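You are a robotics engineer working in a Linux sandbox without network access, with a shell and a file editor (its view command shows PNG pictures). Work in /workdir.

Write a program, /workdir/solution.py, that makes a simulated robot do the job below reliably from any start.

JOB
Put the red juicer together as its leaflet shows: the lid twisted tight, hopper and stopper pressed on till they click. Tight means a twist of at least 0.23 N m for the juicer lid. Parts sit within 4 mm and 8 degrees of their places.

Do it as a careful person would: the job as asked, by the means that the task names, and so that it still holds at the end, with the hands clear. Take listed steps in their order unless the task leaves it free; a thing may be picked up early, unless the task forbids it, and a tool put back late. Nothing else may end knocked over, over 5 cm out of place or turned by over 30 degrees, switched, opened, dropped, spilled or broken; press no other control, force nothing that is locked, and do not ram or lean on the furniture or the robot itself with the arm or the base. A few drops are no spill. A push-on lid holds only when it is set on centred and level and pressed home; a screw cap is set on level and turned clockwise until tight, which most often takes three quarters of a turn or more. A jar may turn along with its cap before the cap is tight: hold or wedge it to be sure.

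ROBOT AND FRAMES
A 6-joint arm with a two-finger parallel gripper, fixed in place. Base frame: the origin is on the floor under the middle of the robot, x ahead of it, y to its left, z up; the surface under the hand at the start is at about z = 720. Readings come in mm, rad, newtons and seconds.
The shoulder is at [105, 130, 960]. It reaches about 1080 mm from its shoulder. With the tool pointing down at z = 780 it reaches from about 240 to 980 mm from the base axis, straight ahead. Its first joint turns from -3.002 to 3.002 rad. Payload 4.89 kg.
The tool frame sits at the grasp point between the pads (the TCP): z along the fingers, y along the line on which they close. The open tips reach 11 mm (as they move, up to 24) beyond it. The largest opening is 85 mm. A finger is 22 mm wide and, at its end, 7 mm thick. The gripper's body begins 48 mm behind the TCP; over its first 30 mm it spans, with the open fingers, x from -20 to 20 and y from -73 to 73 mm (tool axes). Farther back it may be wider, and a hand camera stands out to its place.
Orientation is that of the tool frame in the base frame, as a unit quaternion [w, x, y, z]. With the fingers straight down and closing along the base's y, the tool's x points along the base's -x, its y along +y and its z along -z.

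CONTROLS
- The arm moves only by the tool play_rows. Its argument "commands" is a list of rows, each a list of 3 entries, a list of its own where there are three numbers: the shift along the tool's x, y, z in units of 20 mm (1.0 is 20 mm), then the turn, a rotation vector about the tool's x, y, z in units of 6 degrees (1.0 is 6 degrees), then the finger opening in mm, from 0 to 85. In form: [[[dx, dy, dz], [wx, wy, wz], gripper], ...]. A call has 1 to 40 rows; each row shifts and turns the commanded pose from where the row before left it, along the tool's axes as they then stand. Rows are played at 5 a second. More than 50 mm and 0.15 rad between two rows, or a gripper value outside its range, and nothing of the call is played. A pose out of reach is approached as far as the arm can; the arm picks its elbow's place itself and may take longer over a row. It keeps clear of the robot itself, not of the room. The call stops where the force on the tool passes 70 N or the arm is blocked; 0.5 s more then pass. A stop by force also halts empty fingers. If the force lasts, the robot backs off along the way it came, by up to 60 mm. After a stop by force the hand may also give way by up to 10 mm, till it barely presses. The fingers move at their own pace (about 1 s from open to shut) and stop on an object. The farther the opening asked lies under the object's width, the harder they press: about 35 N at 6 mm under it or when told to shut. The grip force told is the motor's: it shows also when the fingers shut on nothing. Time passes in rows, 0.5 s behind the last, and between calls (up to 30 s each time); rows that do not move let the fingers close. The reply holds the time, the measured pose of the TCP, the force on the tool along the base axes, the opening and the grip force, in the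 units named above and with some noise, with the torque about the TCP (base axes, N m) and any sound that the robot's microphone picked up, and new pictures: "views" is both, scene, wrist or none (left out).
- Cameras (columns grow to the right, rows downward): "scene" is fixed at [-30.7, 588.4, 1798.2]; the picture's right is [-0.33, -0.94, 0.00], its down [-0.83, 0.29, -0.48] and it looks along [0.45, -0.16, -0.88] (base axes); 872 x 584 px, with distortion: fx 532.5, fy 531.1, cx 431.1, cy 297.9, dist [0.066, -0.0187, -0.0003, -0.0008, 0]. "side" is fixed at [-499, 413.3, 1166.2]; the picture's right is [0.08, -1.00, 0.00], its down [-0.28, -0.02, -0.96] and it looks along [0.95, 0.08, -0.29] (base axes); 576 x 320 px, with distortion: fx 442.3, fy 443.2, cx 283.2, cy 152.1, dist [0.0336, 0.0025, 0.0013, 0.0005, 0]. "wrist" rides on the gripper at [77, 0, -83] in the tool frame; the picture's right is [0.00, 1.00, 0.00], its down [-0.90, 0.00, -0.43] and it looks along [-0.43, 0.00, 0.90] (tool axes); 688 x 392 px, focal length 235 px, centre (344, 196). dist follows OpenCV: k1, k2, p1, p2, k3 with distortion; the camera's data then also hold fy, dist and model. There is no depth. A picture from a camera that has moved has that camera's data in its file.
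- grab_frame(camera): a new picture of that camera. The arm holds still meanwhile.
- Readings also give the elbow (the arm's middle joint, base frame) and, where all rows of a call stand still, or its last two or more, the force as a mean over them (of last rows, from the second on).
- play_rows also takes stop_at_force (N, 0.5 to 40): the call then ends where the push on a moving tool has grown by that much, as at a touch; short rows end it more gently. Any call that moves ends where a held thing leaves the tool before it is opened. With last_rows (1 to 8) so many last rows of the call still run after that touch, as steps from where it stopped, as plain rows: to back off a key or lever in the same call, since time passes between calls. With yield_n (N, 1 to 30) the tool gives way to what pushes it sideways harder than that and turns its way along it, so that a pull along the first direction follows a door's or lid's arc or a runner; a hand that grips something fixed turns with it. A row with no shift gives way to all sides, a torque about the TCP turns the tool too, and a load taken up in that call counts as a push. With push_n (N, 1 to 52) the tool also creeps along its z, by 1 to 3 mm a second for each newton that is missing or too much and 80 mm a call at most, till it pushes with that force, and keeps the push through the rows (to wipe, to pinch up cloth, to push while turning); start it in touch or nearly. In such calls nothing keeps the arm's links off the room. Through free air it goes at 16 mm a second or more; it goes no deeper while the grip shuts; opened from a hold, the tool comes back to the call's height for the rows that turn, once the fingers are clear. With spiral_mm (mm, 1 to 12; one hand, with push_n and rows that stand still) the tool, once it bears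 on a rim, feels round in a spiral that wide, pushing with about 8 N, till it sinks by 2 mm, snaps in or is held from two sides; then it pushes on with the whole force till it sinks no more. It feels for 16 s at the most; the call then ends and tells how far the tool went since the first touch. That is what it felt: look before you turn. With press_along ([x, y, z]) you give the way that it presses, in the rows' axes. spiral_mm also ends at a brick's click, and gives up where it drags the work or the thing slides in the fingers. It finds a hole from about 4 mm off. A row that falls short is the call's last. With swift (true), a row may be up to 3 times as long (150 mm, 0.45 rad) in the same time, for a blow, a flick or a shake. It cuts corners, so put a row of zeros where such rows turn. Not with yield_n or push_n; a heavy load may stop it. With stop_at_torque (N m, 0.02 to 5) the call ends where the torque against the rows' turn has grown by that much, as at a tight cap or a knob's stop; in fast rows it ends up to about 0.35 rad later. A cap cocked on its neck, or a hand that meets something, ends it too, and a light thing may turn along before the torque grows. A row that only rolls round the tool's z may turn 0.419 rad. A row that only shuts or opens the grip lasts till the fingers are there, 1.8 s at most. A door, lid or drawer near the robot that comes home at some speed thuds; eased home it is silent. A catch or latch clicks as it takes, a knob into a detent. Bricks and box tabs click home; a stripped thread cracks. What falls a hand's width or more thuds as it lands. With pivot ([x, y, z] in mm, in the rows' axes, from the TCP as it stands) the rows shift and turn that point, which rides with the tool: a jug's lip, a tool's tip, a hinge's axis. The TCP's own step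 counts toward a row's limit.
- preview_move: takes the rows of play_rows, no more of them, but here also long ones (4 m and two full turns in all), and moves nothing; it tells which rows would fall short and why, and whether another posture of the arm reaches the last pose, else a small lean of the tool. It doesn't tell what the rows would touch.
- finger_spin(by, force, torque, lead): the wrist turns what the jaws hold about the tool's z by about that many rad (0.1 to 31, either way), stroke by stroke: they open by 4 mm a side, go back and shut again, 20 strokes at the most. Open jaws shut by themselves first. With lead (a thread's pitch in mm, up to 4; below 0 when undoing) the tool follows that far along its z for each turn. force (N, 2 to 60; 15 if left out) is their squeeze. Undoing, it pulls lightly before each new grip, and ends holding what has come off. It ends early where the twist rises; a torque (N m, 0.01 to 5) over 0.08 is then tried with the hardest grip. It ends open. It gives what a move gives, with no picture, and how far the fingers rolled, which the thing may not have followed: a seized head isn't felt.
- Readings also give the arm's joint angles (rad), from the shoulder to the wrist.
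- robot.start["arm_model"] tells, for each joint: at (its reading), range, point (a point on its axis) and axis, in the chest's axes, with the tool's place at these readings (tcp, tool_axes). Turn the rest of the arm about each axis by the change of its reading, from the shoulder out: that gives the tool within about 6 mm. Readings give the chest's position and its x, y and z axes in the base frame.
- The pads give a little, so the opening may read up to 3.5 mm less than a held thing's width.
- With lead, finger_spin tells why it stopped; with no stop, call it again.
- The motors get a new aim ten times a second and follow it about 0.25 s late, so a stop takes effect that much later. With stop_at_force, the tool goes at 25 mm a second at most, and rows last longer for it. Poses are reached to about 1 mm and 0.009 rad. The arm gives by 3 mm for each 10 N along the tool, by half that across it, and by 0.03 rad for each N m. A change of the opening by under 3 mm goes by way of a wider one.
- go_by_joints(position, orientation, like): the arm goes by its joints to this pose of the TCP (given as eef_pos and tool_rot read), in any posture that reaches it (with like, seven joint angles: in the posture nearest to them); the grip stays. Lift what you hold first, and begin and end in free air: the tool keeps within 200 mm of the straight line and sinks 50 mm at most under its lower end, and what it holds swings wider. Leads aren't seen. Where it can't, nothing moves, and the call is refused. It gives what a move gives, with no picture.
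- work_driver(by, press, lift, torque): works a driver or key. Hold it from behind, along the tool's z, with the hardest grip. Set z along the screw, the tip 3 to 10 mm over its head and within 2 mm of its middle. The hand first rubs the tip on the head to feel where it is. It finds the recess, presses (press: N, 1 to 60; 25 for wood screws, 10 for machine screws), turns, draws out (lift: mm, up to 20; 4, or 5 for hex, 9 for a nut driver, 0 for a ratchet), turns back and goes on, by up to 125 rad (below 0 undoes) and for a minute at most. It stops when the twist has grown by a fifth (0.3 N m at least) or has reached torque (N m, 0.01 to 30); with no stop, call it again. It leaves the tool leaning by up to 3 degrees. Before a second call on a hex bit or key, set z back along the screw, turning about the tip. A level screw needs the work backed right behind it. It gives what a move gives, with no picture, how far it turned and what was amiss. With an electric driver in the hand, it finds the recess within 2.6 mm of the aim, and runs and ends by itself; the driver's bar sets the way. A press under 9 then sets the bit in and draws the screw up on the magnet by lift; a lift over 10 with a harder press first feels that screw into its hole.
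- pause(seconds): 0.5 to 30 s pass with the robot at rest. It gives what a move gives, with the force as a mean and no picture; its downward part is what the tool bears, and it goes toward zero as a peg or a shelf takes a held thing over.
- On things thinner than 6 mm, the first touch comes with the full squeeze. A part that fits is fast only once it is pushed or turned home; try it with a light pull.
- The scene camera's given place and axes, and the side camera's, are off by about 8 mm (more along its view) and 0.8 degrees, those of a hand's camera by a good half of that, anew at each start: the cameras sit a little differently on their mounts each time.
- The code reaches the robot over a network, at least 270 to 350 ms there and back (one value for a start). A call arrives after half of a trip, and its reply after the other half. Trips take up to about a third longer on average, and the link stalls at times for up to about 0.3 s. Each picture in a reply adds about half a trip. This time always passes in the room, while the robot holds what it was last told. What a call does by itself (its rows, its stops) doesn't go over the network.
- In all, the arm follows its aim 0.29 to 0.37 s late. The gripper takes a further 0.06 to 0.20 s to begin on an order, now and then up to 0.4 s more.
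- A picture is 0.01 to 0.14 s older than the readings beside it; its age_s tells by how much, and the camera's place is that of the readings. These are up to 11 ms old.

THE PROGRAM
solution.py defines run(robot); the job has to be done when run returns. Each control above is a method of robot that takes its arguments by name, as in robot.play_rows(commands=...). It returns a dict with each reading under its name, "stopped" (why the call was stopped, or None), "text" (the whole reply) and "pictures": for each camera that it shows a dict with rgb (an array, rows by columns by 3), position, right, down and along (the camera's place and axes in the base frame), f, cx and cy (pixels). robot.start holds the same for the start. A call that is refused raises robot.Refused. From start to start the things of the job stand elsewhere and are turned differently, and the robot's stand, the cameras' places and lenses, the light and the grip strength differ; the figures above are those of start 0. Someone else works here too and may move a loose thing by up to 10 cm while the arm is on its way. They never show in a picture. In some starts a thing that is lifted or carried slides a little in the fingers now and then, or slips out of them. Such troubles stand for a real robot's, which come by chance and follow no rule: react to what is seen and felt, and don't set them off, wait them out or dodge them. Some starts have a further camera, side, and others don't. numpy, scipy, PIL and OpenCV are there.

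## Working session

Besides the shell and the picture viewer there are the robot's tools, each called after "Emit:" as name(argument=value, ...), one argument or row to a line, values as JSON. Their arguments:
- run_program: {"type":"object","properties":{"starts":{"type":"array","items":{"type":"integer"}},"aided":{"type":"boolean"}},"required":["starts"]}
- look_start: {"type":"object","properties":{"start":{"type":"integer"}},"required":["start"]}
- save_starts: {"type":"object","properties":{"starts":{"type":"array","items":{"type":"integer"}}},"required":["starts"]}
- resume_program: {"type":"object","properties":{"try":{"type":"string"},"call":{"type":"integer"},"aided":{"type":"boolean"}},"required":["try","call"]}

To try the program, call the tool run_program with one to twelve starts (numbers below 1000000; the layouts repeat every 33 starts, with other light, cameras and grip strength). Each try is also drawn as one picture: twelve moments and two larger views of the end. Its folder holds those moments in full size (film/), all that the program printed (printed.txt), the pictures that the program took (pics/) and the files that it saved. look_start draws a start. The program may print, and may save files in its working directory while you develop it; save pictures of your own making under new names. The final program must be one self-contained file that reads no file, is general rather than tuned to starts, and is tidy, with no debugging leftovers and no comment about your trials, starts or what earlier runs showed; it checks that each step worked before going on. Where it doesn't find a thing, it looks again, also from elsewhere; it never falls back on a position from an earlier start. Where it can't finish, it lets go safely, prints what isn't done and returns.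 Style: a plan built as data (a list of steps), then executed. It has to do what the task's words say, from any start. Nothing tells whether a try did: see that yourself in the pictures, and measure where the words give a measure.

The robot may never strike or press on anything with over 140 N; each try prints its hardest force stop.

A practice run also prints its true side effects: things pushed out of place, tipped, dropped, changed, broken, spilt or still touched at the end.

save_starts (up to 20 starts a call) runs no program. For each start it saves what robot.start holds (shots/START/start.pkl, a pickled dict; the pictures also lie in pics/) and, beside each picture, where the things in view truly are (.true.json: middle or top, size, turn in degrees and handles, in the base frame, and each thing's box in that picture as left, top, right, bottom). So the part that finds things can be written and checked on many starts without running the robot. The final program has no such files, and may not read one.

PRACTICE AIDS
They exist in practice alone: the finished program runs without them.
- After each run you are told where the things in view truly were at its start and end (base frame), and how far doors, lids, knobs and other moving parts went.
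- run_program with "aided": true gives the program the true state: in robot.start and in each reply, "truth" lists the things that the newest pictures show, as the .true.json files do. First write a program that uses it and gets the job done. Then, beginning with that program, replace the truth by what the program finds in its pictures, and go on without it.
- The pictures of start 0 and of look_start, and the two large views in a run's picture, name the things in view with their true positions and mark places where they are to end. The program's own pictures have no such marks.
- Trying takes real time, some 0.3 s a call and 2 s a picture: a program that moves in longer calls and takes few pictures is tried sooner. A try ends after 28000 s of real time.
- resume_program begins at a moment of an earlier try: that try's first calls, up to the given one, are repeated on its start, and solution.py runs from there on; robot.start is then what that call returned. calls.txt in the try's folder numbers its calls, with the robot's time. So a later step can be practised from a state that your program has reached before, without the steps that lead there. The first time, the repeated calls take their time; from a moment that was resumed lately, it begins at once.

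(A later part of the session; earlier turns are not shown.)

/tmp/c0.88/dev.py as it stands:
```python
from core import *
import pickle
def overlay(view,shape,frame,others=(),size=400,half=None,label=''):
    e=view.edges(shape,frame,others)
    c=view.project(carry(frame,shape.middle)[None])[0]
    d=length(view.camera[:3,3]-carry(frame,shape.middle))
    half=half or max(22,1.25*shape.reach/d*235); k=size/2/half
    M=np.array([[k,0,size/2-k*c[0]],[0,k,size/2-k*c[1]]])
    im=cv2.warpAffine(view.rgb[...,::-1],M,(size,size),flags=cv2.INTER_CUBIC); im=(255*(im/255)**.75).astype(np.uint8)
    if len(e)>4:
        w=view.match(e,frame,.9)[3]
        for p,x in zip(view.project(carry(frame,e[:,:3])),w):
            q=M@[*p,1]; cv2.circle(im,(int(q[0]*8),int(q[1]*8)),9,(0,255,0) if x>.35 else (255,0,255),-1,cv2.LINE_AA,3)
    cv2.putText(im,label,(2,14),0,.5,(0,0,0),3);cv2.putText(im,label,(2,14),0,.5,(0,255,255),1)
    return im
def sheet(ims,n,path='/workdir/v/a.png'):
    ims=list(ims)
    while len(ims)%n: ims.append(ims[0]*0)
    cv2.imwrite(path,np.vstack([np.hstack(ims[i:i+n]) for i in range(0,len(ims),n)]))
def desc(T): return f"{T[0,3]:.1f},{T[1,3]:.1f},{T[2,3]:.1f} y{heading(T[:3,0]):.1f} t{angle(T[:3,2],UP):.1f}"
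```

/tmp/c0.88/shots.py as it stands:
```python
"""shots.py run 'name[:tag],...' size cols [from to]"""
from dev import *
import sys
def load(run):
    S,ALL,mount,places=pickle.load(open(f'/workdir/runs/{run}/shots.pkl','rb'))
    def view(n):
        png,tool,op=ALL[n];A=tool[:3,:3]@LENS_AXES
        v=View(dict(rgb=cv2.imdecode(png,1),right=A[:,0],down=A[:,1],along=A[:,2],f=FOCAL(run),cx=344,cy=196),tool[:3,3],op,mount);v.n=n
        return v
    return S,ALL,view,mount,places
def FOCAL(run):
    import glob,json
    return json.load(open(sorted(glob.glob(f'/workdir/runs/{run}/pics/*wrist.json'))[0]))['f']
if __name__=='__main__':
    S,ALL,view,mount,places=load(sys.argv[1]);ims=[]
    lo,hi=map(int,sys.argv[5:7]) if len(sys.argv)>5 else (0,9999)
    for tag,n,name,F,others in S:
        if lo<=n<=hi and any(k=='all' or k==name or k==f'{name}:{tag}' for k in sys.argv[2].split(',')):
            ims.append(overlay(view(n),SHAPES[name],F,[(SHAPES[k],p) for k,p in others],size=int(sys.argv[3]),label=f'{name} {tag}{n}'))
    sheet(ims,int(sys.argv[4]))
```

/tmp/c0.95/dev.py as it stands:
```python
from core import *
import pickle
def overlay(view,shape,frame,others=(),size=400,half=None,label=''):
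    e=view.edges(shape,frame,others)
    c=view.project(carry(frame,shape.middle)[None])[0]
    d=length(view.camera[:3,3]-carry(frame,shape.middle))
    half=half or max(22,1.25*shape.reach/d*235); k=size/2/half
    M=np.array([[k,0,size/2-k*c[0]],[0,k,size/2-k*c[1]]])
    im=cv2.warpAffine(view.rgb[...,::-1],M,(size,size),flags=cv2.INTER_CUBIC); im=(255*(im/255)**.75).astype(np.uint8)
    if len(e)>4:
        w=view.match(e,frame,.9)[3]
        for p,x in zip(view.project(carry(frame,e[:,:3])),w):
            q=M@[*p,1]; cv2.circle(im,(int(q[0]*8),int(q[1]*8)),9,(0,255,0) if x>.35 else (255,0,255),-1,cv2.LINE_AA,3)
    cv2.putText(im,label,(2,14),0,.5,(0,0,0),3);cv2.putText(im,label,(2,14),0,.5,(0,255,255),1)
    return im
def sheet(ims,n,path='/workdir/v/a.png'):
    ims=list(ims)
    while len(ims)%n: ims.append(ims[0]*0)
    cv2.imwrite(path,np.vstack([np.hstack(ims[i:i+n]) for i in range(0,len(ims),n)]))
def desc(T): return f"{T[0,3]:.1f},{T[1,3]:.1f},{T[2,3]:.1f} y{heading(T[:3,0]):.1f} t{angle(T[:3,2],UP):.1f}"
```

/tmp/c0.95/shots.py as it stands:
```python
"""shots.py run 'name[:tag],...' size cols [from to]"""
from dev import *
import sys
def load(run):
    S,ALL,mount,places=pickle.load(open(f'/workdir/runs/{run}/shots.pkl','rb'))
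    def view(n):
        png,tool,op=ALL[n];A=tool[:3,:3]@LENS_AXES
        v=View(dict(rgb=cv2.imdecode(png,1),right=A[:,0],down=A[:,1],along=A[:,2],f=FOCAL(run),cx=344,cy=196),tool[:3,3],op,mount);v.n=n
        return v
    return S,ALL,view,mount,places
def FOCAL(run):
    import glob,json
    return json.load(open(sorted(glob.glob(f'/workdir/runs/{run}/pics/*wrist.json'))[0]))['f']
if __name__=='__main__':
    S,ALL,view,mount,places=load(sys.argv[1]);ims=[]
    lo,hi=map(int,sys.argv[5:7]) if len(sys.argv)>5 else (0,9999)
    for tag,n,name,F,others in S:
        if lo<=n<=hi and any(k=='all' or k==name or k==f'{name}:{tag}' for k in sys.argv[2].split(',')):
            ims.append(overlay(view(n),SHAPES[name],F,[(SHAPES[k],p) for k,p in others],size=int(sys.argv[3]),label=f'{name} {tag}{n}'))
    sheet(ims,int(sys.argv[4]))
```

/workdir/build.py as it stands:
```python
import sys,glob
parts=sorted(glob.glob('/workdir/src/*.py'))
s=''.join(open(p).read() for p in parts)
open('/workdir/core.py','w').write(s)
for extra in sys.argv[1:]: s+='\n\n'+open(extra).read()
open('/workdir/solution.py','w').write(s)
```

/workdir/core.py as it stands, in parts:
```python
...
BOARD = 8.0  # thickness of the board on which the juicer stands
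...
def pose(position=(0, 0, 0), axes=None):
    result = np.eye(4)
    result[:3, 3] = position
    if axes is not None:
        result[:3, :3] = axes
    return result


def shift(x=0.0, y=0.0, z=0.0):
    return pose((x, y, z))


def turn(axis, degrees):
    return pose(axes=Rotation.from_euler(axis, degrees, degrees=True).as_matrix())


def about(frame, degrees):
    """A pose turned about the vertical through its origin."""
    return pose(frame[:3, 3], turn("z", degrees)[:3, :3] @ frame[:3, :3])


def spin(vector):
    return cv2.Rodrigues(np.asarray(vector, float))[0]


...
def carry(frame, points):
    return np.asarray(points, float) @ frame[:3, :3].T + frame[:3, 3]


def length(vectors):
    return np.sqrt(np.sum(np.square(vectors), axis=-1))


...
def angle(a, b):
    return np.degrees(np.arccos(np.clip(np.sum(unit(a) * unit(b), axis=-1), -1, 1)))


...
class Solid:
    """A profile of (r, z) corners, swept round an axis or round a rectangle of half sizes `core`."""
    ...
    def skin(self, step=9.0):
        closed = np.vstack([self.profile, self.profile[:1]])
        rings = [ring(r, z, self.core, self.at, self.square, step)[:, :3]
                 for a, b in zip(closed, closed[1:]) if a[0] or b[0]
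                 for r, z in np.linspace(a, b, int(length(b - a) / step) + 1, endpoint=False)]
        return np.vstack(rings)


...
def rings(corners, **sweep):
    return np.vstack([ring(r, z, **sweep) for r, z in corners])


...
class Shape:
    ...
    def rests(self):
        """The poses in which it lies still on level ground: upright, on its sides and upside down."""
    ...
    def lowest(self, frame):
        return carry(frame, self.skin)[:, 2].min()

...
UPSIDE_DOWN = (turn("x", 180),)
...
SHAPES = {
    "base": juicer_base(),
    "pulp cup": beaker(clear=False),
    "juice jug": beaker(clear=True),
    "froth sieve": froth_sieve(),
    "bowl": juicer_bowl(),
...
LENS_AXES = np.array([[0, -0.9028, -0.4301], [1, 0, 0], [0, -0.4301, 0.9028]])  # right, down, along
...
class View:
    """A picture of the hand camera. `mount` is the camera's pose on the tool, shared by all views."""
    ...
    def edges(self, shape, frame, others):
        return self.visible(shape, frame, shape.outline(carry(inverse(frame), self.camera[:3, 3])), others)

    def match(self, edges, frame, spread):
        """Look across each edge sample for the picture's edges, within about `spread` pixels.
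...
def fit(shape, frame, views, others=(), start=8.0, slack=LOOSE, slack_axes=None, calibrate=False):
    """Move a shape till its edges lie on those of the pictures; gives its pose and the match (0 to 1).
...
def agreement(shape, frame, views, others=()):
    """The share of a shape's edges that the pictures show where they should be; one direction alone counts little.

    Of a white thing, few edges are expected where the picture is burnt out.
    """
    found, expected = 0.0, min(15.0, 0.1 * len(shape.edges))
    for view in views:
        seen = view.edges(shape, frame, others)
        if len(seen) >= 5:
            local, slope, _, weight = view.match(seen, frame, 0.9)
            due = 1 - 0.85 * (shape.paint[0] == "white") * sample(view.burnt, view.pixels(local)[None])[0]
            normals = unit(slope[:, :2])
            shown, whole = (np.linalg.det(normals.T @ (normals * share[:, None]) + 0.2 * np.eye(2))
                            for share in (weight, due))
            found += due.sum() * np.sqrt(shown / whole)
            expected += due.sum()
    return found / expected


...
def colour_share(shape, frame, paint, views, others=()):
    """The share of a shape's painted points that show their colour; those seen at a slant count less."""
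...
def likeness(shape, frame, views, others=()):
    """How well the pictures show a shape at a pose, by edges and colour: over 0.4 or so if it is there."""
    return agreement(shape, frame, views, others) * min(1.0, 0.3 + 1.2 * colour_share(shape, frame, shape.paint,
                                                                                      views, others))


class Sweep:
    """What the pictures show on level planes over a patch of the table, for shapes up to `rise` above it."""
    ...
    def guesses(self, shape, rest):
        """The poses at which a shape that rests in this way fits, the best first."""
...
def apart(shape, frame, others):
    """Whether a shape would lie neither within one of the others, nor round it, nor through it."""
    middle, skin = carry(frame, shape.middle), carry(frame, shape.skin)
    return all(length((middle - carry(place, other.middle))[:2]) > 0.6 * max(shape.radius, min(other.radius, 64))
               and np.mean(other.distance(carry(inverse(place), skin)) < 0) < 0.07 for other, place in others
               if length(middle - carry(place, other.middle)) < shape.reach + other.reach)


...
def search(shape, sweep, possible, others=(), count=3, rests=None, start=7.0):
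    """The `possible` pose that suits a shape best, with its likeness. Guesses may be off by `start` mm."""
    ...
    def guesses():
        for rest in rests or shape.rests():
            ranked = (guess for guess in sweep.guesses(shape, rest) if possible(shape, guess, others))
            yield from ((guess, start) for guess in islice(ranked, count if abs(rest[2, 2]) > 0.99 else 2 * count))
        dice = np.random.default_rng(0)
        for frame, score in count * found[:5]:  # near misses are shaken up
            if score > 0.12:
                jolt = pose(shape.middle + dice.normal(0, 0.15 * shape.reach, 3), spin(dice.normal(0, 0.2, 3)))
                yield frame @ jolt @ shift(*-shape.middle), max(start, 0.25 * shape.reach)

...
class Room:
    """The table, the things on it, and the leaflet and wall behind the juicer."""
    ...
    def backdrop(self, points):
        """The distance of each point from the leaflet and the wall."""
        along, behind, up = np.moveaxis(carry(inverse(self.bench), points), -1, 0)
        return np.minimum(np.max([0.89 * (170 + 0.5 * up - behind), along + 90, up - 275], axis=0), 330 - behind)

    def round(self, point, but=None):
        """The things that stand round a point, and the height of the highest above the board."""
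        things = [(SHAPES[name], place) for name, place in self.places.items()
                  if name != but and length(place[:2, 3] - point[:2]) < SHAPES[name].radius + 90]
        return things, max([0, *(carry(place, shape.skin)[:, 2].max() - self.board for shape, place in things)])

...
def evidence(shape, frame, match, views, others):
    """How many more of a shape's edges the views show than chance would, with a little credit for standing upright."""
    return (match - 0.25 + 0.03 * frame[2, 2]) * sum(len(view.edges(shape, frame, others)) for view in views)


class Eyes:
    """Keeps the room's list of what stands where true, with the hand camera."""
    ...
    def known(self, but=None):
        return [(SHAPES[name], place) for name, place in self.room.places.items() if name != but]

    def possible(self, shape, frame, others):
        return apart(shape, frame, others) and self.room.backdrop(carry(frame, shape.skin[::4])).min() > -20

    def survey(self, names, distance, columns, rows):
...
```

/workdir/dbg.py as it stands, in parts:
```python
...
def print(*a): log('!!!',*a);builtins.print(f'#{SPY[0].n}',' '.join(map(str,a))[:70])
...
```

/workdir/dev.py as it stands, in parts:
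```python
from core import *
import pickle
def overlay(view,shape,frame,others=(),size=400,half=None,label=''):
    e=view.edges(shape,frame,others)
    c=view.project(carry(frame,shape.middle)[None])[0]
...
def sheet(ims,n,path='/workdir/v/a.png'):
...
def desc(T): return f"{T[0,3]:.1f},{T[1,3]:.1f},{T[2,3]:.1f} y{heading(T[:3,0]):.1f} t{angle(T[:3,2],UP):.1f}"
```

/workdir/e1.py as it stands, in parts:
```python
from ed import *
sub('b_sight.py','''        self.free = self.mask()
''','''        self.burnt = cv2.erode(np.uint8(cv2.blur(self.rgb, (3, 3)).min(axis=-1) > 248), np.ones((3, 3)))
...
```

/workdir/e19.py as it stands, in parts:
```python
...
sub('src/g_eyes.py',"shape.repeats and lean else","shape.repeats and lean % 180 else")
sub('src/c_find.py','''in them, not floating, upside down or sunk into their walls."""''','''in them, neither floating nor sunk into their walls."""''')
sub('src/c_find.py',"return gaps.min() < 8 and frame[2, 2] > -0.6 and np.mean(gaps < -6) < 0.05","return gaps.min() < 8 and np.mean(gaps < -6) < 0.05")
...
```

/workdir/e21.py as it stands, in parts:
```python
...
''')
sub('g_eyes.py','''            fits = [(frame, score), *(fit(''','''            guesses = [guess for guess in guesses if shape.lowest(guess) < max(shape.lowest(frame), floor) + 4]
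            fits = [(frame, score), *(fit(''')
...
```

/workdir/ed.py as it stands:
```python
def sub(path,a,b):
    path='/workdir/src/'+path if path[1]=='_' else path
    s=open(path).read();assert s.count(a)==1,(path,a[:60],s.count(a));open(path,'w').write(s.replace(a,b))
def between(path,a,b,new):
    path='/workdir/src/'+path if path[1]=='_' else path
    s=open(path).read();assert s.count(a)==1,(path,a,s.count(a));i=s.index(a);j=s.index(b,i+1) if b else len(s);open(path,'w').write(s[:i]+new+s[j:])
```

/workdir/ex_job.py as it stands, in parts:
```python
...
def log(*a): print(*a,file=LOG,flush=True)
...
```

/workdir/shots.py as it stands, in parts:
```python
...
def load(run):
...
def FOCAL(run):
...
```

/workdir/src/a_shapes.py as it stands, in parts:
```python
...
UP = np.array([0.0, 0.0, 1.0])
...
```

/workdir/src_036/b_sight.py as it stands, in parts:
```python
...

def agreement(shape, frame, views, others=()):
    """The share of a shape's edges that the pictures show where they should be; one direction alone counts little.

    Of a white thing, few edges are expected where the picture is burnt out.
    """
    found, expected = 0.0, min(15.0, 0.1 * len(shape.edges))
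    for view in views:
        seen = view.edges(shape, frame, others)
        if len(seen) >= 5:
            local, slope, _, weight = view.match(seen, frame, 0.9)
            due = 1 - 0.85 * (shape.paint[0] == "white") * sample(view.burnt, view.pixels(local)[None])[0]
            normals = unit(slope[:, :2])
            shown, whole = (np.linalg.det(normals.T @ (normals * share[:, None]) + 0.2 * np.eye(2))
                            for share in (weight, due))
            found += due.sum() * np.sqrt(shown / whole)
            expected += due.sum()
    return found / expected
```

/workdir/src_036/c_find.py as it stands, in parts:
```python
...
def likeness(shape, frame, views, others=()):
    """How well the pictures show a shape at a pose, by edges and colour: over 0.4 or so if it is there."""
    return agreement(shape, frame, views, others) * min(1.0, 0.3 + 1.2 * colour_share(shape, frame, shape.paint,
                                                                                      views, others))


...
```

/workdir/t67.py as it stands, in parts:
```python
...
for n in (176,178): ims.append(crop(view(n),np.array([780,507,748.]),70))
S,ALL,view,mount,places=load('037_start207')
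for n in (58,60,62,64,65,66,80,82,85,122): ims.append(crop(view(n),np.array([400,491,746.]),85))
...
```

View /workdir/v/a.png

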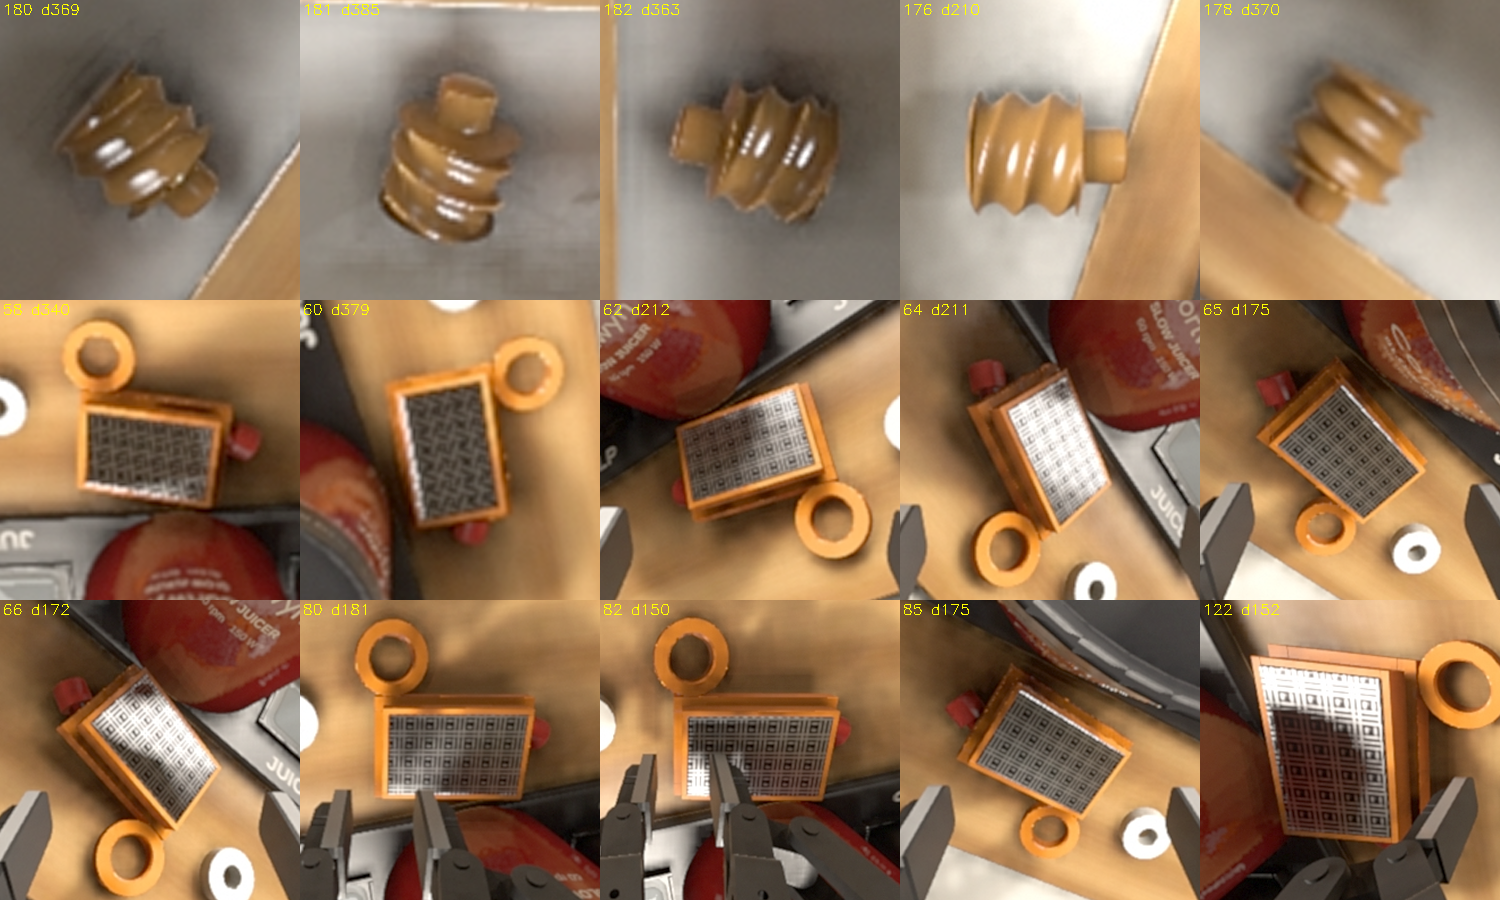

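```bash
cd /workdir; cat > t68.py <<'E'
# collect cases: name, views, truth, others
from shots import *
import glob,re
cases=[]
for p in sorted(glob.glob('runs/03[57]*/views.pkl')):
    run=p.split('/')[1]
    S,ALL,view,mount,places=load(run);L=open(f'runs/{run}/log.txt').read().split('\n');f=FOCAL(run)
    base=places['base'];bench=base if base[:3,1]@base[:3,3]>0 else about(base,180)
    for i,l in enumerate(L):
        m=re.match(r'!!! laid (\w+)',l)
        if not m: continue
        name=m[1];vs=pt=None;n=0;npick=None
        for l2 in L[i:]:
            if l2.startswith('  #'): n=int(l2.split()[0][1:])
            if 'cand' in l2 and vs is None: vs=eval(l2.split('views ')[1])
            if l2.startswith('search_round') and pt is None: pt=np.array([float(x) for x in l2.split('[')[1].split(']')[0].split()])
            if l2.startswith('pick '+name): npick=n;break
        if npick is None: continue
        s=[s for s in S if s[2]==name and s[0]=='m' and s[1]>npick][0]
        cases.append(dict(run=run,name=name,views=[ALL[k] for k in vs],ns=vs,f=f,mount=mount,point=pt,truth=s[3],others=s[4],bench=bench))
pickle.dump(cases,open('lie_cases.pkl','wb'));print(len(cases))
E
python3 t68.py; ls -la lie_cases.pkl; cat > t69.py <<'E'
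from dev import *
import sys,time,core
def mk(x,f,mount):
    png,tool,op=x;A=tool[:3,:3]@LENS_AXES
    return View(dict(rgb=cv2.imdecode(png,1),right=A[:,0],down=A[:,1],along=A[:,2],f=f,cx=344,cy=196),tool[:3,3],op,mount)
def eyes(c):
    e=Eyes.__new__(Eyes);e.room=Room();e.room.bench=c['bench'];e.room.places=dict(c['others']);e.hunches=[];return e
if __name__=='__main__':
  for c in pickle.load(open('lie_cases.pkl','rb')):
    if c['name'] not in sys.argv[1].split(','): continue
    sh=SHAPES[c['name']];vs=[mk(x,c['f'],c['mount']) for x in c['views']];e=eyes(c);oth=e.known();T=c['truth'];t=time.time()
    sweep=Sweep(vs,shift(*c['point'][:2],724),[.85*310]*2,.3*sh.reach)
    F,s=search(sh,sweep,e.possible,oth,count=5);t=time.time()-t
    ok=F is not None and length(carry(F-T,sh.middle))<8 and angle(F[:3,2],T[:3,2])<25
    rank=''
    if len(sys.argv)>2:
      rest=min(sh.rests(),key=lambda r:abs(r[2,2]-T[2,2]))
      G=[g for g in sweep.guesses(sh,rest) if e.possible(sh,g,oth)]
      rank=[(i,round(length(carry(g-T,sh.middle))),round(angle(g[:3,2],T[:3,2]))) for i,g in enumerate(G) if length(carry(g-T,sh.middle))<25 and angle(g[:3,2],T[:3,2])<45][:3]
    print(c['run'],c['name'],'OK ' if ok else 'BAD',round(s,2),'off',F is not None and round(length(carry(F-T,sh.middle))),'true',round(likeness(sh,fit(sh,T,vs,oth,2)[0],vs,oth),2),'col',round(colour_share(sh,T,sh.paint,vs,oth),2),rank,f'{t:.1f}s')
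E
python3 t69.py auger,stopper r
```

```text
59
-rw-r--r-- 1 agent agent 43329933 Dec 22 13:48 lie_cases.pkl
035_start187 auger OK  0.38 off 2 true 0.44 col 0.87 [(4, 6, 4)] 2.2s
035_start187 stopper BAD 0.27 off 5 true 0.36 col 0.89 [] 1.9s
035_start194 auger OK  0.43 off 1 true 0.48 col 0.8 [(9, 9, 12), (24, 21, 12)] 2.2s
035_start198 stopper BAD 0.38 off 5 true 0.39 col 0.91 [(2, 5, 38)] 1.9s
035_start201 stopper BAD 0.42 off 7 true 0.31 col 0.95 [(2, 5, 4)] 2.2s
035_start202 auger OK  0.37 off 1 true 0.42 col 0.83 [(0, 22, 10)] 2.7s
035_start202 stopper BAD 0.42 off 6 true 0.39 col 0.97 [(0, 4, 4)] 1.4s
035_start203 auger OK  0.39 off 4 true 0.44 col 0.76 [(6, 6, 5)] 1.9s
035_start203 stopper BAD 0.46 off 7 true 0.5 col 0.97 [(0, 5, 6)] 1.4s
037_start187 auger BAD 0.19 off 21 true 0.43 col 0.71 [(28, 9, 15)] 2.2s
037_start187 stopper BAD 0.35 off 105 true 0.02 col 0.0 [] 1.2s
037_start194 auger OK  0.45 off 1 true 0.51 col 0.9 [(2, 6, 11)] 3.0s
037_start194 stopper BAD 0.41 off 6 true 0.47 col 0.91 [] 1.6s
037_start201 auger OK  0.45 off 1 true 0.51 col 0.57 [(4, 17, 14)] 2.0s
037_start201 stopper BAD 0.38 off 6 true 0.43 col 0.93 [(0, 5, 10)] 1.1s
037_start202 auger BAD 0.21 off 21 true 0.51 col 0.65 [(12, 5, 8)] 2.3s
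037_start202 stopper BAD 0.45 off 4 true 0.38 col 0.94 [(1, 4, 7)] 1.4s
037_start206 auger OK  0.47 off 0 true 0.54 col 0.84 [(0, 6, 8)] 2.3s
037_start206 stopper BAD 0.34 off 4 true 0.41 col 0.98 [] 1.8s
037_start209 auger BAD 0.23 off 8 true 0.41 col 0.7 [(28, 4, 4)] 3.0s
037_start209 stopper BAD 0.39 off 7 true 0.31 col 0.94 [(3, 6, 18)] 1.0s
037_start210 auger OK  0.5 off 1 true 0.56 col 0.56 [(0, 4, 3)] 3.0s
037_start210 stopper BAD 0.39 off 5 true 0.4 col 0.97 [(0, 5, 2)] 2.0s
```

```bash
cd /workdir; cat > e22.py <<'E'
from ed import sub
sub('c_find.py','else 2 * count))','else 7 * count))')
sub('b_sight.py','''            shown, whole = (np.linalg.det(normals.T @ (normals * share[:, None]) + 0.2 * np.eye(2))
                            for share in (weight, due))
            found += due.sum() * np.sqrt(shown / whole)''','''            shown, whole = (np.linalg.det(normals.T @ (normals * share[:, None]) + 0.2 * np.eye(2))
                            for share in (weight, due))
            found += due.sum() * np.sqrt(shown / max(whole, 0.12 * due.sum() ** 2))''')
sub('g_eyes.py','''        return apart(shape, frame, others) and self.room.backdrop(carry(frame, shape.skin[::4])).min() > -20
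''','''        return (shape.lowest(frame) > self.room.board - BOARD - 9 and apart(shape, frame, others)
                and self.room.backdrop(carry(frame, shape.skin[::4])).min() > -20)
''')
E
cp core.py core_old.py; PYTHONPATH=. python3 e22.py; python3 build.py; python3 t69.py auger
cat > t70.py <<'E'
from shots import *
import core_old
S,ALL,view,mount,places=load('037_start207');sh=SHAPES['froth sieve'];ims=[]
ms=[s for s in S if s[2]=='froth sieve' and s[0]=='m']
for vs,n in (((69,70),71),((90,91),92),((98,99),100),((102,103),104),((100,101),102)):
    s=[s for s in ms if s[1]==n][0];F=s[3];oth=[(SHAPES[k],p) for k,p in s[4]];V=[view(k) for k in vs]
    print(vs,desc(F),core_old.agreement(sh,F,V,oth),agreement(sh,F,V,oth),colour_share(sh,F,sh.paint,V,oth),[len(v.edges(sh,F,oth)) for v in V])
    ims+=[overlay(v,sh,F,oth,300,label=str(v.n)) for v in V]
sheet(ims,5)
E
python3 t70.py
```

```text
035_start187 auger OK  0.38 off 2 true 0.44 col 0.87  3.9s
035_start194 auger OK  0.43 off 1 true 0.48 col 0.8  3.8s
035_start202 auger OK  0.38 off 0 true 0.42 col 0.83  4.7s
035_start203 auger OK  0.39 off 4 true 0.44 col 0.76  3.2s
037_start187 auger OK  0.38 off 2 true 0.43 col 0.71  3.3s
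037_start194 auger OK  0.45 off 1 true 0.51 col 0.9  4.5s
037_start201 auger BAD 0.24 off 18 true 0.51 col 0.57  3.9s
037_start202 auger OK  0.45 off 1 true 0.51 col 0.65  4.9s
037_start206 auger OK  0.47 off 0 true 0.54 col 0.84  4.4s
037_start209 auger OK  0.36 off 2 true 0.41 col 0.7  5.7s
037_start210 auger OK  0.5 off 1 true 0.56 col 0.56  5.3s
(69, 70) 597.2,285.5,765.9 y135.2 t64.6 0.5523351130263873 0.0898485574553963 0.9656816015252622 [106, 0]
(90, 91) 381.3,349.3,742.4 y135.9 t95.3 0.5299826835881588 0.12519080876576139 0.8860057822636952 [120, 71]
(98, 99) 257.3,460.1,746.6 y131.1 t66.2 0.5767970303157461 0.07660926725018866 0.9471564933481986 [111, 0]
(102, 103) 257.5,454.5,744.7 y132.6 t61.6 0.584147736143555 0.07708698348449598 0.9199221841441863 [147, 21]
(100, 101) 369.1,340.4,750.2 y134.7 t63.7 0.5273940594574925 0.12215706118349956 0.5799898194817418 [67, 125]
```

View /workdir/v/a.png

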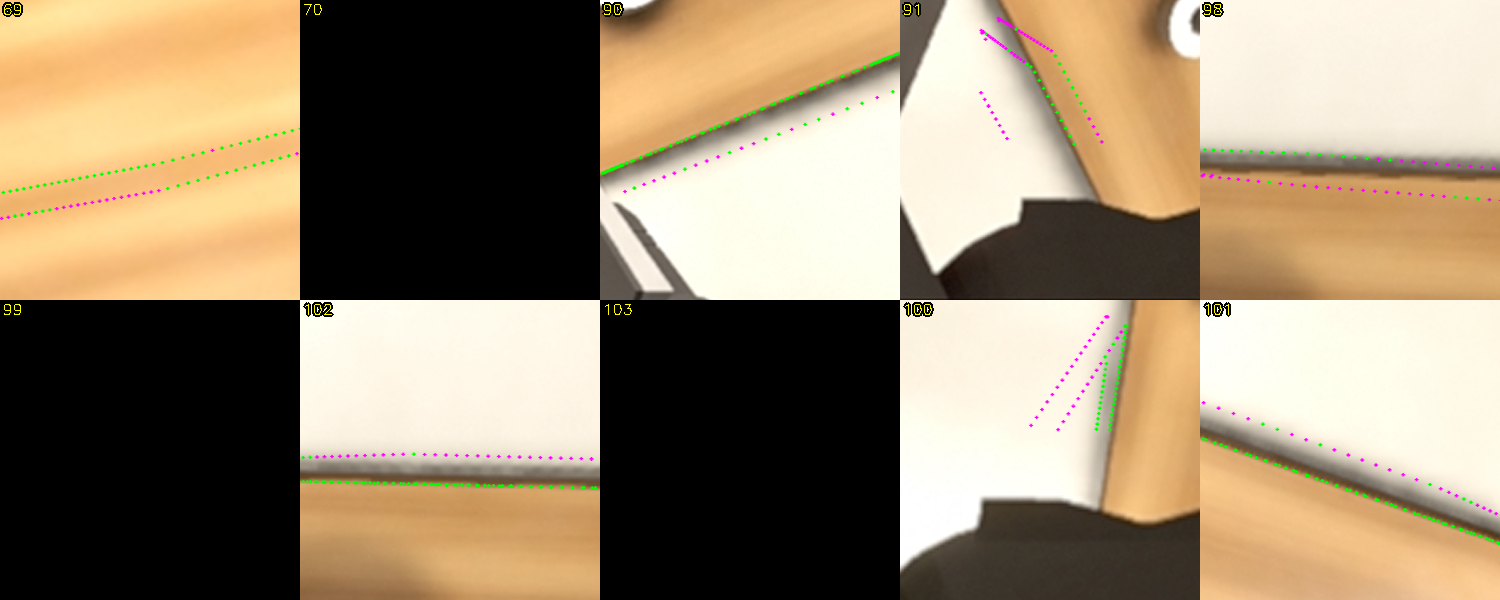

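```bash
cd /workdir; cat > t71.py <<'E'
from shots import *
import glob,core_old
def model(floor,edges):
    sweep = dict(core=(27, 14), square=True)
    prof=[(0,0),(11, 0), (11, 14), (15, 14), (15, 22), (10, 22), (7.5, 19),(7.5,2),(0,2)] if floor else [(7.5, 0), (11, 0), (11, 14), (15, 14), (15, 22), (10, 22), (7.5, 19)]
    return Shape([Solid(prof, **sweep)], rings(edges, **sweep), (),("orange", rings([(12, 22),(9.3,0),(13.5,14)], step=8, **sweep)), 180,UPSIDE_DOWN)
E0=[(15, 21.7), (7.6, 19), (7.6, 2.5), (15, 14)]
new=model(1,E0+[(11,0.2),(7.6,0)]);old=core_old.SHAPES['froth sieve']
if __name__=='__main__':
  S,ALL,view,mount,places=load('037_start207');ims=[]
  ms=[s for s in S if s[2]=='froth sieve' and s[0]=='m']
  for vs in ((62,64),(65,66),(75,77),(84,85)):
    s=[s for s in ms if s[1]==vs[0]][0];F=s[3];oth=[(SHAPES[k],p) for k,p in s[4]];V=[view(k) for k in vs]
    for sh in (old,new):
        a=fit(sh,F,V,oth,6);b=fit(sh,a[0]@shift(*sh.middle)@turn('x',180)@shift(*-sh.middle),V,oth,6);c=fit(sh,b[0],V,oth,8)
        print(vs,*[f'{desc(x[0])} {x[1]:.2f} e{evidence(sh,*x,V,oth):.0f} |' for x in (a,b,c)],round(colour_share(sh,c[0],sh.paint,V,oth),2))
    if len(ims)<4: ims+=[overlay(v,sh,c[0],oth,380,label=str(v.n),half=None) for v in V]
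  sheet(ims,4)
E
python3 t71.py
```

```text
(62, 64) 399.1,495.6,728.5 y-51.9 t12.8 0.45 e111 | 400.6,488.2,761.1 y-51.5 t167.5 0.46 e71 | 398.2,484.9,765.1 y-50.3 t152.1 0.36 e40 | 0.5
(62, 64) 400.3,497.2,726.9 y-51.7 t12.6 0.44 e123 | 400.7,489.1,757.5 y-51.7 t167.7 0.55 e157 | 400.7,489.1,757.6 y-51.7 t167.7 0.55 e156 | 0.78
(65, 66) 397.4,494.1,730.9 y-51.8 t15.3 0.37 e75 | 401.3,489.1,759.1 y-52.2 t169.5 0.52 e113 | 401.2,489.1,759.2 y-52.1 t169.5 0.52 e112 | 0.5
(65, 66) 397.5,494.1,730.7 y-51.8 t15.1 0.39 e99 | 401.1,489.3,756.8 y-52.2 t168.7 0.55 e176 | 401.1,489.3,756.8 y-52.2 t168.7 0.55 e176 | 0.82
(75, 77) 399.7,495.3,728.8 y127.9 t12.1 0.42 e100 | 401.2,488.3,760.4 y128.2 t167.4 0.46 e72 | 399.1,485.5,763.3 y130.2 t149.9 0.37 e46 | 0.5
(75, 77) 400.9,497.4,726.7 y128.7 t12.4 0.42 e111 | 401.0,489.1,757.1 y128.3 t167.9 0.55 e158 | 401.0,489.1,757.2 y128.3 t168.0 0.55 e158 | 0.77
(84, 85) 397.2,493.4,729.6 y128.2 t14.9 0.37 e74 | 401.3,489.0,759.0 y128.0 t169.4 0.47 e81 | 400.6,488.6,761.3 y128.4 t169.9 0.42 e61 | 0.5
(84, 85) 397.4,493.6,729.4 y128.2 t14.4 0.36 e84 | 401.1,489.2,756.3 y127.9 t169.2 0.54 e158 | 401.1,489.2,756.3 y127.9 t169.2 0.54 e158 | 0.84
```

View /workdir/v/a.png

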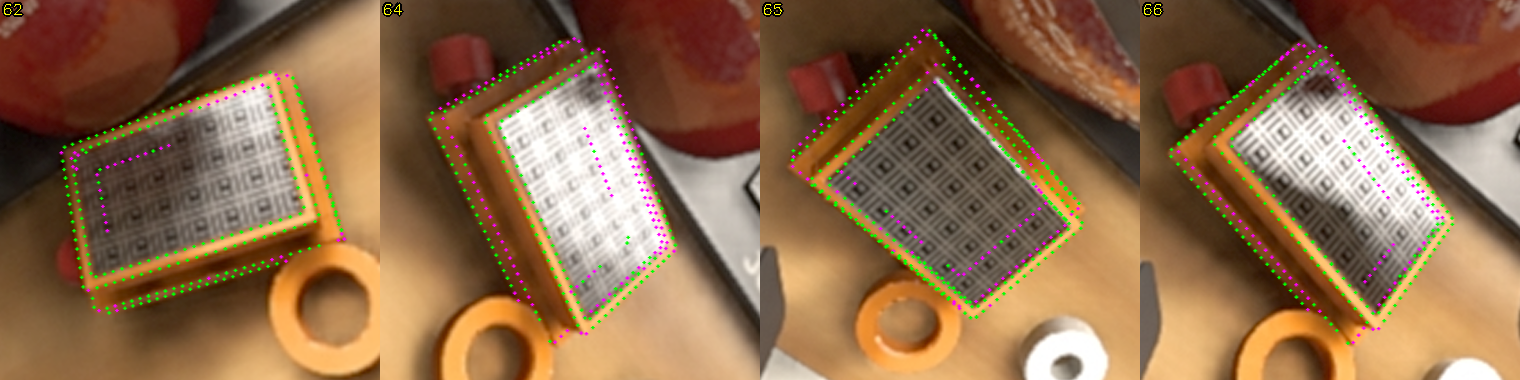

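```bash
cd /workdir; cat > e23.py <<'E'
from ed import sub,between
between('a_shapes.py','''    frame = Solid([(7.5, 0), (11, 0)''','\n\nSHAPES = {','''    frame = Solid([(0, 0), (11, 0), (11, 14), (15, 14), (15, 22), (10, 22), (7.5, 19), (7.5, 3), (0, 3)], **sweep)
    return Shape([frame], rings([(15, 21.7), (7.6, 19), (7.6, 2.5), (15, 14), (11, 0.2), (7.6, 0)], **sweep), (),
                 ("orange", rings([(12, 22), (9.3, 0), (13.5, 14)], step=8, **sweep)), 180, UPSIDE_DOWN)
''')
E
PYTHONPATH=. python3 e23.py; python3 build.py; cat > t72.py <<'E'
from shots import *
import glob,core_old
from collections import defaultdict
sh=SHAPES['froth sieve'];old=core_old.SHAPES['froth sieve'];R=defaultdict(list)
for p in sorted(glob.glob('runs/03[357]*/views.pkl')):
    run=p.split('/')[1]
    S,ALL,view,mount,places=load(run)
    ms=[s for s in S if s[0]=='m' and s[2]=='froth sieve'];out=[]
    for a,b in zip(ms,ms[1:]):
        if np.allclose(a[3],b[3]) and 0<b[1]-a[1]<3 and len(out)<4:
            vs=[view(a[1]),view(b[1])];F=a[3];oth=[(SHAPES[k],q) for k,q in a[4] if length(q[:2,3]-F[:2,3])<330]
            o=core_old.fit(old,F,vs,oth,6)
            f0=fit(sh,F,vs,oth,6);f1=fit(sh,f0[0]@shift(*sh.middle)@sh.twins[0]@shift(*-sh.middle),vs,oth,6)
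            e0,e1=evidence(sh,*f0,vs,oth),evidence(sh,*f1,vs,oth)
            out.append(f"z{F[2,3]:.0f} t{angle(F[:3,2],UP):.0f} {core_old.likeness(old,o[0],vs,oth):.2f}>{likeness(sh,f0[0],vs,oth):.2f} d{length(carry(o[0]-f0[0],sh.skin)).max():.1f} {e0:.0f}/{e1:.0f}{' FLIP' if e1>e0 else ''}")
    for s in [s for s in S if s[0]=='hand' and s[2]=='froth sieve'][:2]:
        vs=[view(s[1])];F=s[3];oth=[(SHAPES[k],q) for k,q in s[4] if length(q[:2,3]-F[:2,3])<200];A=(3,(3,1,3,.4,3,2),vs[0].tool[:3,:3])
        o=core_old.fit(old,F,vs,oth,*A);n=fit(sh,F,vs,oth,*A);out.append(f"H {o[1]:.2f}>{n[1]:.2f} d{length(carry(o[0]-n[0],sh.skin)).max():.1f}")
    print(run[2:],'; '.join(out))
    if run>'037_start202':
      for tag,n,name,F,o in S:
        if name!='froth sieve':
            v=[view(n)];oth=[(SHAPES[k],q) for k,q in o if length(q[:2,3]-F[:2,3])<200 and k!='froth sieve']
            a,b=core_old.agreement(SHAPES[name],F,v,oth),agreement(SHAPES[name],F,v,oth)
            if a>.25 and b<.93*a: R[name].append(f'{tag}{n} t{angle(F[:3,2],UP):.0f} {a:.2f}>{b:.2f}')
for k in R: print(k,R[k])
E
python3 t72.py
```

```text
3_start200 z758 t168 0.46>0.50 d3.1 118/92; z758 t168 0.48>0.56 d4.2 138/93; z758 t168 0.49>0.55 d4.3 136/88; z761 t74 0.06>0.06 d2.7 -75/-71 FLIP; H 0.38>0.49 d3.7; H 0.42>0.42 d3.8
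5_start187 z720 t0 0.74>0.74 d0.1 281/169; z814 t0 0.70>0.70 d0.2 258/76; H 0.68>0.70 d0.3; H 0.68>0.67 d0.5
5_start194 z720 t0 0.74>0.73 d0.1 279/120; z720 t0 0.05>0.04 d13.1 -88/-127; z720 t0 0.02>0.02 d4.8 -98/-115; z721 t0 0.75>0.75 d0.0 276/98; H 0.68>0.69 d0.3; H 0.79>0.78 d0.2
5_start198 z727 t10 0.71>0.71 d0.1 269/121; z727 t10 0.02>0.02 d0.8 -100/-134; z727 t10 0.02>0.02 d2.4 -96/-126; z720 t0 0.71>0.72 d0.0 268/128; H 0.74>0.74 d0.3; H 0.75>0.76 d0.2
5_start201 z726 t7 0.71>0.70 d0.0 261/115; z726 t8 0.01>0.01 d0.6 -99/-119; z720 t0 0.71>0.70 d0.0 261/125; z814 t0 0.70>0.69 d0.0 241/115; H 0.65>0.63 d0.4; H 0.70>0.67 d0.4
5_start202 z728 t0 0.64>0.63 d0.1 231/66; z826 t0 0.64>0.64 d0.1 235/65; z825 t0 0.67>0.67 d0.2 236/89; z826 t0 0.70>0.70 d0.1 265/63; H 0.72>0.72 d0.0; H 0.72>0.72 d0.1
5_start203 z729 t0 0.68>0.66 d0.1 240/83; z815 t0 0.72>0.70 d0.4 262/138; H 0.66>0.68 d0.1; H 0.74>0.75 d0.1
7_start187 z720 t0 0.74>0.73 d0.2 268/152; z814 t0 0.67>0.68 d0.1 257/116; z814 t0 0.70>0.67 d0.1 253/103; z814 t0 0.72>0.70 d0.1 261/106; H 0.70>0.71 d0.3; H 0.71>0.69 d0.4
7_start194 z720 t0 0.73>0.72 d0.1 276/119; z815 t0 0.74>0.73 d0.1 279/109; H 0.69>0.70 d0.2; H 0.77>0.77 d0.2
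7_start201 z725 t8 0.69>0.69 d0.1 259/80; z814 t0 0.72>0.72 d0.0 247/115; H 0.66>0.65 d0.6; H 0.68>0.67 d0.4
7_start202 z728 t0 0.65>0.63 d0.1 229/71; z813 t0 0.53>0.54 d0.2 162/110; H 0.72>0.72 d0.2; H 0.75>0.75 d0.3
7_start206 z728 t0 0.72>0.72 d0.0 252/111; z728 t0 0.04>0.05 d3.6 -68/-104; z728 t0 0.67>0.67 d0.2 248/85; z814 t0 0.67>0.66 d0.3 244/106; H 0.71>0.70 d0.4; H 0.70>0.69 d0.3
7_start207 z728 t0 0.65>0.63 d0.2 235/108; z729 t13 0.45>0.40 d3.4 122/174 FLIP; z729 t13 0.35>0.36 d0.2 98/176 FLIP; z729 t13 0.33>0.34 d0.2 87/182 FLIP; H 0.65>0.66 d0.3
7_start209 z720 t0 0.70>0.68 d0.1 263/123; z814 t0 0.66>0.66 d0.2 233/38; H 0.72>0.72 d0.1; H 0.69>0.70 d0.2
7_start210 z725 t7 0.71>0.69 d0.1 248/120; z814 t0 0.74>0.73 d0.1 294/56; H 0.65>0.67 d0.1; H 0.74>0.74 d0.2
pusher ['hand293 t1 0.56>0.17', 'hand325 t1 0.50>0.13']
stopper ['hand332 t4 0.66>0.23']
```

```bash
cd /workdir; cat > e24.py <<'E'
from ed import sub,between
sub('b_sight.py','def agreement(shape, frame, views, others=()):','def agreement(shape, frame, views, others=(), crosswise=0.0):')
sub('b_sight.py','''    Of a white thing, few edges are expected where the picture is burnt out.
''','''    At least the share `crosswise` is expected to run across the rest. Of a white thing, few edges
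    are expected where the picture is burnt out.
''')
sub('b_sight.py','0.12 * due.sum() ** 2','crosswise * due.sum() ** 2')
sub('c_find.py','''    return agreement(shape, frame, views, others) * min(1.0, 0.3 + 1.2 * colour_share(shape, frame, shape.paint,
                                                                                      views, others))
''','''    colour = colour_share(shape, frame, shape.paint, views, others)
    return agreement(shape, frame, views, others, crosswise=0.12) * min(1.0, 0.3 + 1.2 * colour)
''')
E
PYTHONPATH=. python3 e24.py; python3 build.py; cat > t73.py <<'E'
from t69 import *
for c in pickle.load(open('lie_cases.pkl','rb')):
    if c['name']!='auger' or c['run']!='037_start201': continue
    sh=SHAPES[c['name']];vs=[mk(x,c['f'],c['mount']) for x in c['views']];e=eyes(c);oth=e.known();T=c['truth']
    sweep=Sweep(vs,shift(*c['point'][:2],724),[.85*310]*2,.3*sh.reach)
    for rest in sh.rests():
      G=[g for g in sweep.guesses(sh,rest) if e.possible(sh,g,oth)][:35]
      for i,g in enumerate(G):
        F=fit(sh,g,vs,oth,4.5,(9,9,6,12,12,15))[0];s=likeness(sh,F,vs,oth)
        if s>.14 or length(carry(g-T,sh.middle))<30: print(round(angle(rest[:3,2],UP)),i,round(length(carry(g-T,sh.middle))),round(angle(g[:3,2],T[:3,2])),'>',round(length(carry(F-T,sh.middle))),round(angle(F[:3,2],T[:3,2])),round(s,2),e.possible(sh,F,oth))
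E
python3 t73.py
```

```text
0 0 19 90 > 16 95 0.17 True
128 9 22 143 > 17 138 0.21 True
128 16 13 40 > 12 47 0.21 True
128 17 37 102 > 40 103 0.14 True
128 22 172 93 > 176 89 0.14 True
90 4 17 14 > 17 14 0.21 True
90 20 187 166 > 182 172 0.15 True
90 22 11 176 > 10 171 0.16 True
180 0 13 90 > 20 99 0.18 True
```

```bash
cd /workdir; cat > t74.py <<'E'
from t69 import *
def shake(sh,found,vs,oth,e,seed,rounds,sig,rot,top):
    found=list(found);dice=np.random.default_rng(seed)
    for r in range(rounds):
        for frame,score in 5*found[:top]:
            if score>.12:
                g=frame@pose(sh.middle+dice.normal(0,sig*sh.reach,3),spin(dice.normal(0,rot,3)))@shift(*-sh.middle)
                F=fit(sh,g,vs,oth,max(7,.25*sh.reach)*235/370,(9,9,6,12,12,15))[0]
                if e.possible(sh,F,oth): found.append((F,likeness(sh,F,vs,oth)*(1 if F[2,2]>.95 else .88)));found.sort(key=lambda x:-x[1])
                if found[0][1]>.35: return found[0]
    return found[0]
for c in pickle.load(open('lie_cases.pkl','rb')):
    if c['name']!='auger': continue
    sh=SHAPES[c['name']];vs=[mk(x,c['f'],c['mount']) for x in c['views']];e=eyes(c);T=c['truth'];oth=[o for o in e.known() if length((o[1]-T)[:2,3])<300]
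    sweep=Sweep(vs,shift(*c['point'][:2],724),[.85*310]*2,.3*sh.reach);found=[]
    for rest in sh.rests():
      for g in [g for g in sweep.guesses(sh,rest) if e.possible(sh,g,oth)][:5 if abs(rest[2,2])>.99 else 35]:
        F=fit(sh,g,vs,oth,4.5,(9,9,6,12,12,15))[0]
        if e.possible(sh,F,oth): found.append((F,likeness(sh,F,vs,oth)*(1 if F[2,2]>.95 else .88)))
    found.sort(key=lambda x:-x[1])
    if found[0][1]>.35: print(c['run'],'direct');continue
    print(c['run'],[(o,sum(shake(sh,found,vs,oth,e,s,*o)[1]>.35 for s in range(6))) for o in ((1,.15,.2,5),(3,.15,.2,5),(3,.2,.3,5))])
E
time python3 t74.py
```

```text
035_start187 direct
035_start194 direct
035_start202 [((1, 0.15, 0.2, 5), np.int64(4)), ((3, 0.15, 0.2, 5), np.int64(4)), ((3, 0.2, 0.3, 5), np.int64(4))]
035_start203 [((1, 0.15, 0.2, 5), np.int64(4)), ((3, 0.15, 0.2, 5), np.int64(6)), ((3, 0.2, 0.3, 5), np.int64(6))]
037_start187 direct
037_start194 direct
037_start201 [((1, 0.15, 0.2, 5), np.int64(0)), ((3, 0.15, 0.2, 5), np.int64(3)), ((3, 0.2, 0.3, 5), np.int64(2))]
037_start202 direct
037_start206 direct
037_start209 direct
037_start210 direct
real	1m36.113s
user	1m36.197s
sys	0m0.099s
```

```bash
cd /workdir; cat > t75.py <<'E'
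from t69 import *
for c in pickle.load(open('lie_cases.pkl','rb')):
    if c['name']!='auger': continue
    sh=SHAPES[c['name']];vs=[mk(x,c['f'],c['mount']) for x in c['views']];e=eyes(c);T=c['truth'];oth=[o for o in e.known() if length((o[1]-T)[:2,3])<400]
    sweep=Sweep(vs,shift(*c['point'][:2],724),[.85*310]*2,.3*sh.reach);rest=sh.rests()[2];out=[]
    for s2 in (sh,replace(sh,edges=np.vstack([sh.edges,rings([(25,z) for z in (10,19,28,37)])])),replace(sh,flanks=sh.flanks*3,edges=np.vstack([sh.edges,rings([(12,67.5)]*2)])),replace(sh,flanks=sh.flanks*4,edges=np.vstack([sh.edges,rings([(12,67.5)]*2+[(25,z) for z in (10,19,28,37)])]))):
      G=list(islice((g for g in sweep.guesses(s2,rest) if e.possible(sh,g,oth)),50))
      out.append([(i,round(length(carry(g-T,sh.middle))),round(angle(g[:3,2],T[:3,2]))) for i,g in enumerate(G) if length(carry(g-T,sh.middle))<25 and angle(g[:3,2],T[:3,2])<45][:1])
    print(c['run'],out)
E
time python3 t75.py
```

```text
035_start187 [[(4, 6, 4)], [(4, 6, 4)], [(1, 6, 4)], [(0, 6, 4)]]
035_start194 [[(9, 9, 12)], [(9, 9, 12)], [(3, 11, 12)], [(0, 7, 12)]]
035_start202 [[(0, 22, 10)], [(0, 22, 10)], [(0, 22, 10)], [(0, 6, 10)]]
035_start203 [[(6, 6, 5)], [(6, 6, 5)], [(4, 5, 5)], [(0, 5, 5)]]
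037_start187 [[(28, 9, 15)], [(28, 9, 15)], [(2, 3, 3)], [(0, 3, 3)]]
037_start194 [[(2, 6, 11)], [(2, 6, 11)], [(0, 7, 11)], [(0, 7, 11)]]
037_start201 [[(4, 17, 14)], [(4, 17, 14)], [(6, 19, 14)], [(0, 16, 22)]]
037_start202 [[(12, 5, 8)], [(12, 5, 8)], [(0, 5, 8)], [(0, 5, 8)]]
037_start206 [[(0, 6, 8)], [(0, 6, 8)], [(0, 6, 8)], [(0, 6, 8)]]
037_start209 [[(28, 4, 4)], [(28, 4, 4)], [(8, 4, 4)], [(5, 4, 4)]]
037_start210 [[(0, 4, 3)], [(0, 4, 3)], [(0, 4, 3)], [(0, 4, 3)]]
real	0m15.338s
user	0m15.381s
sys	0m0.155s
```

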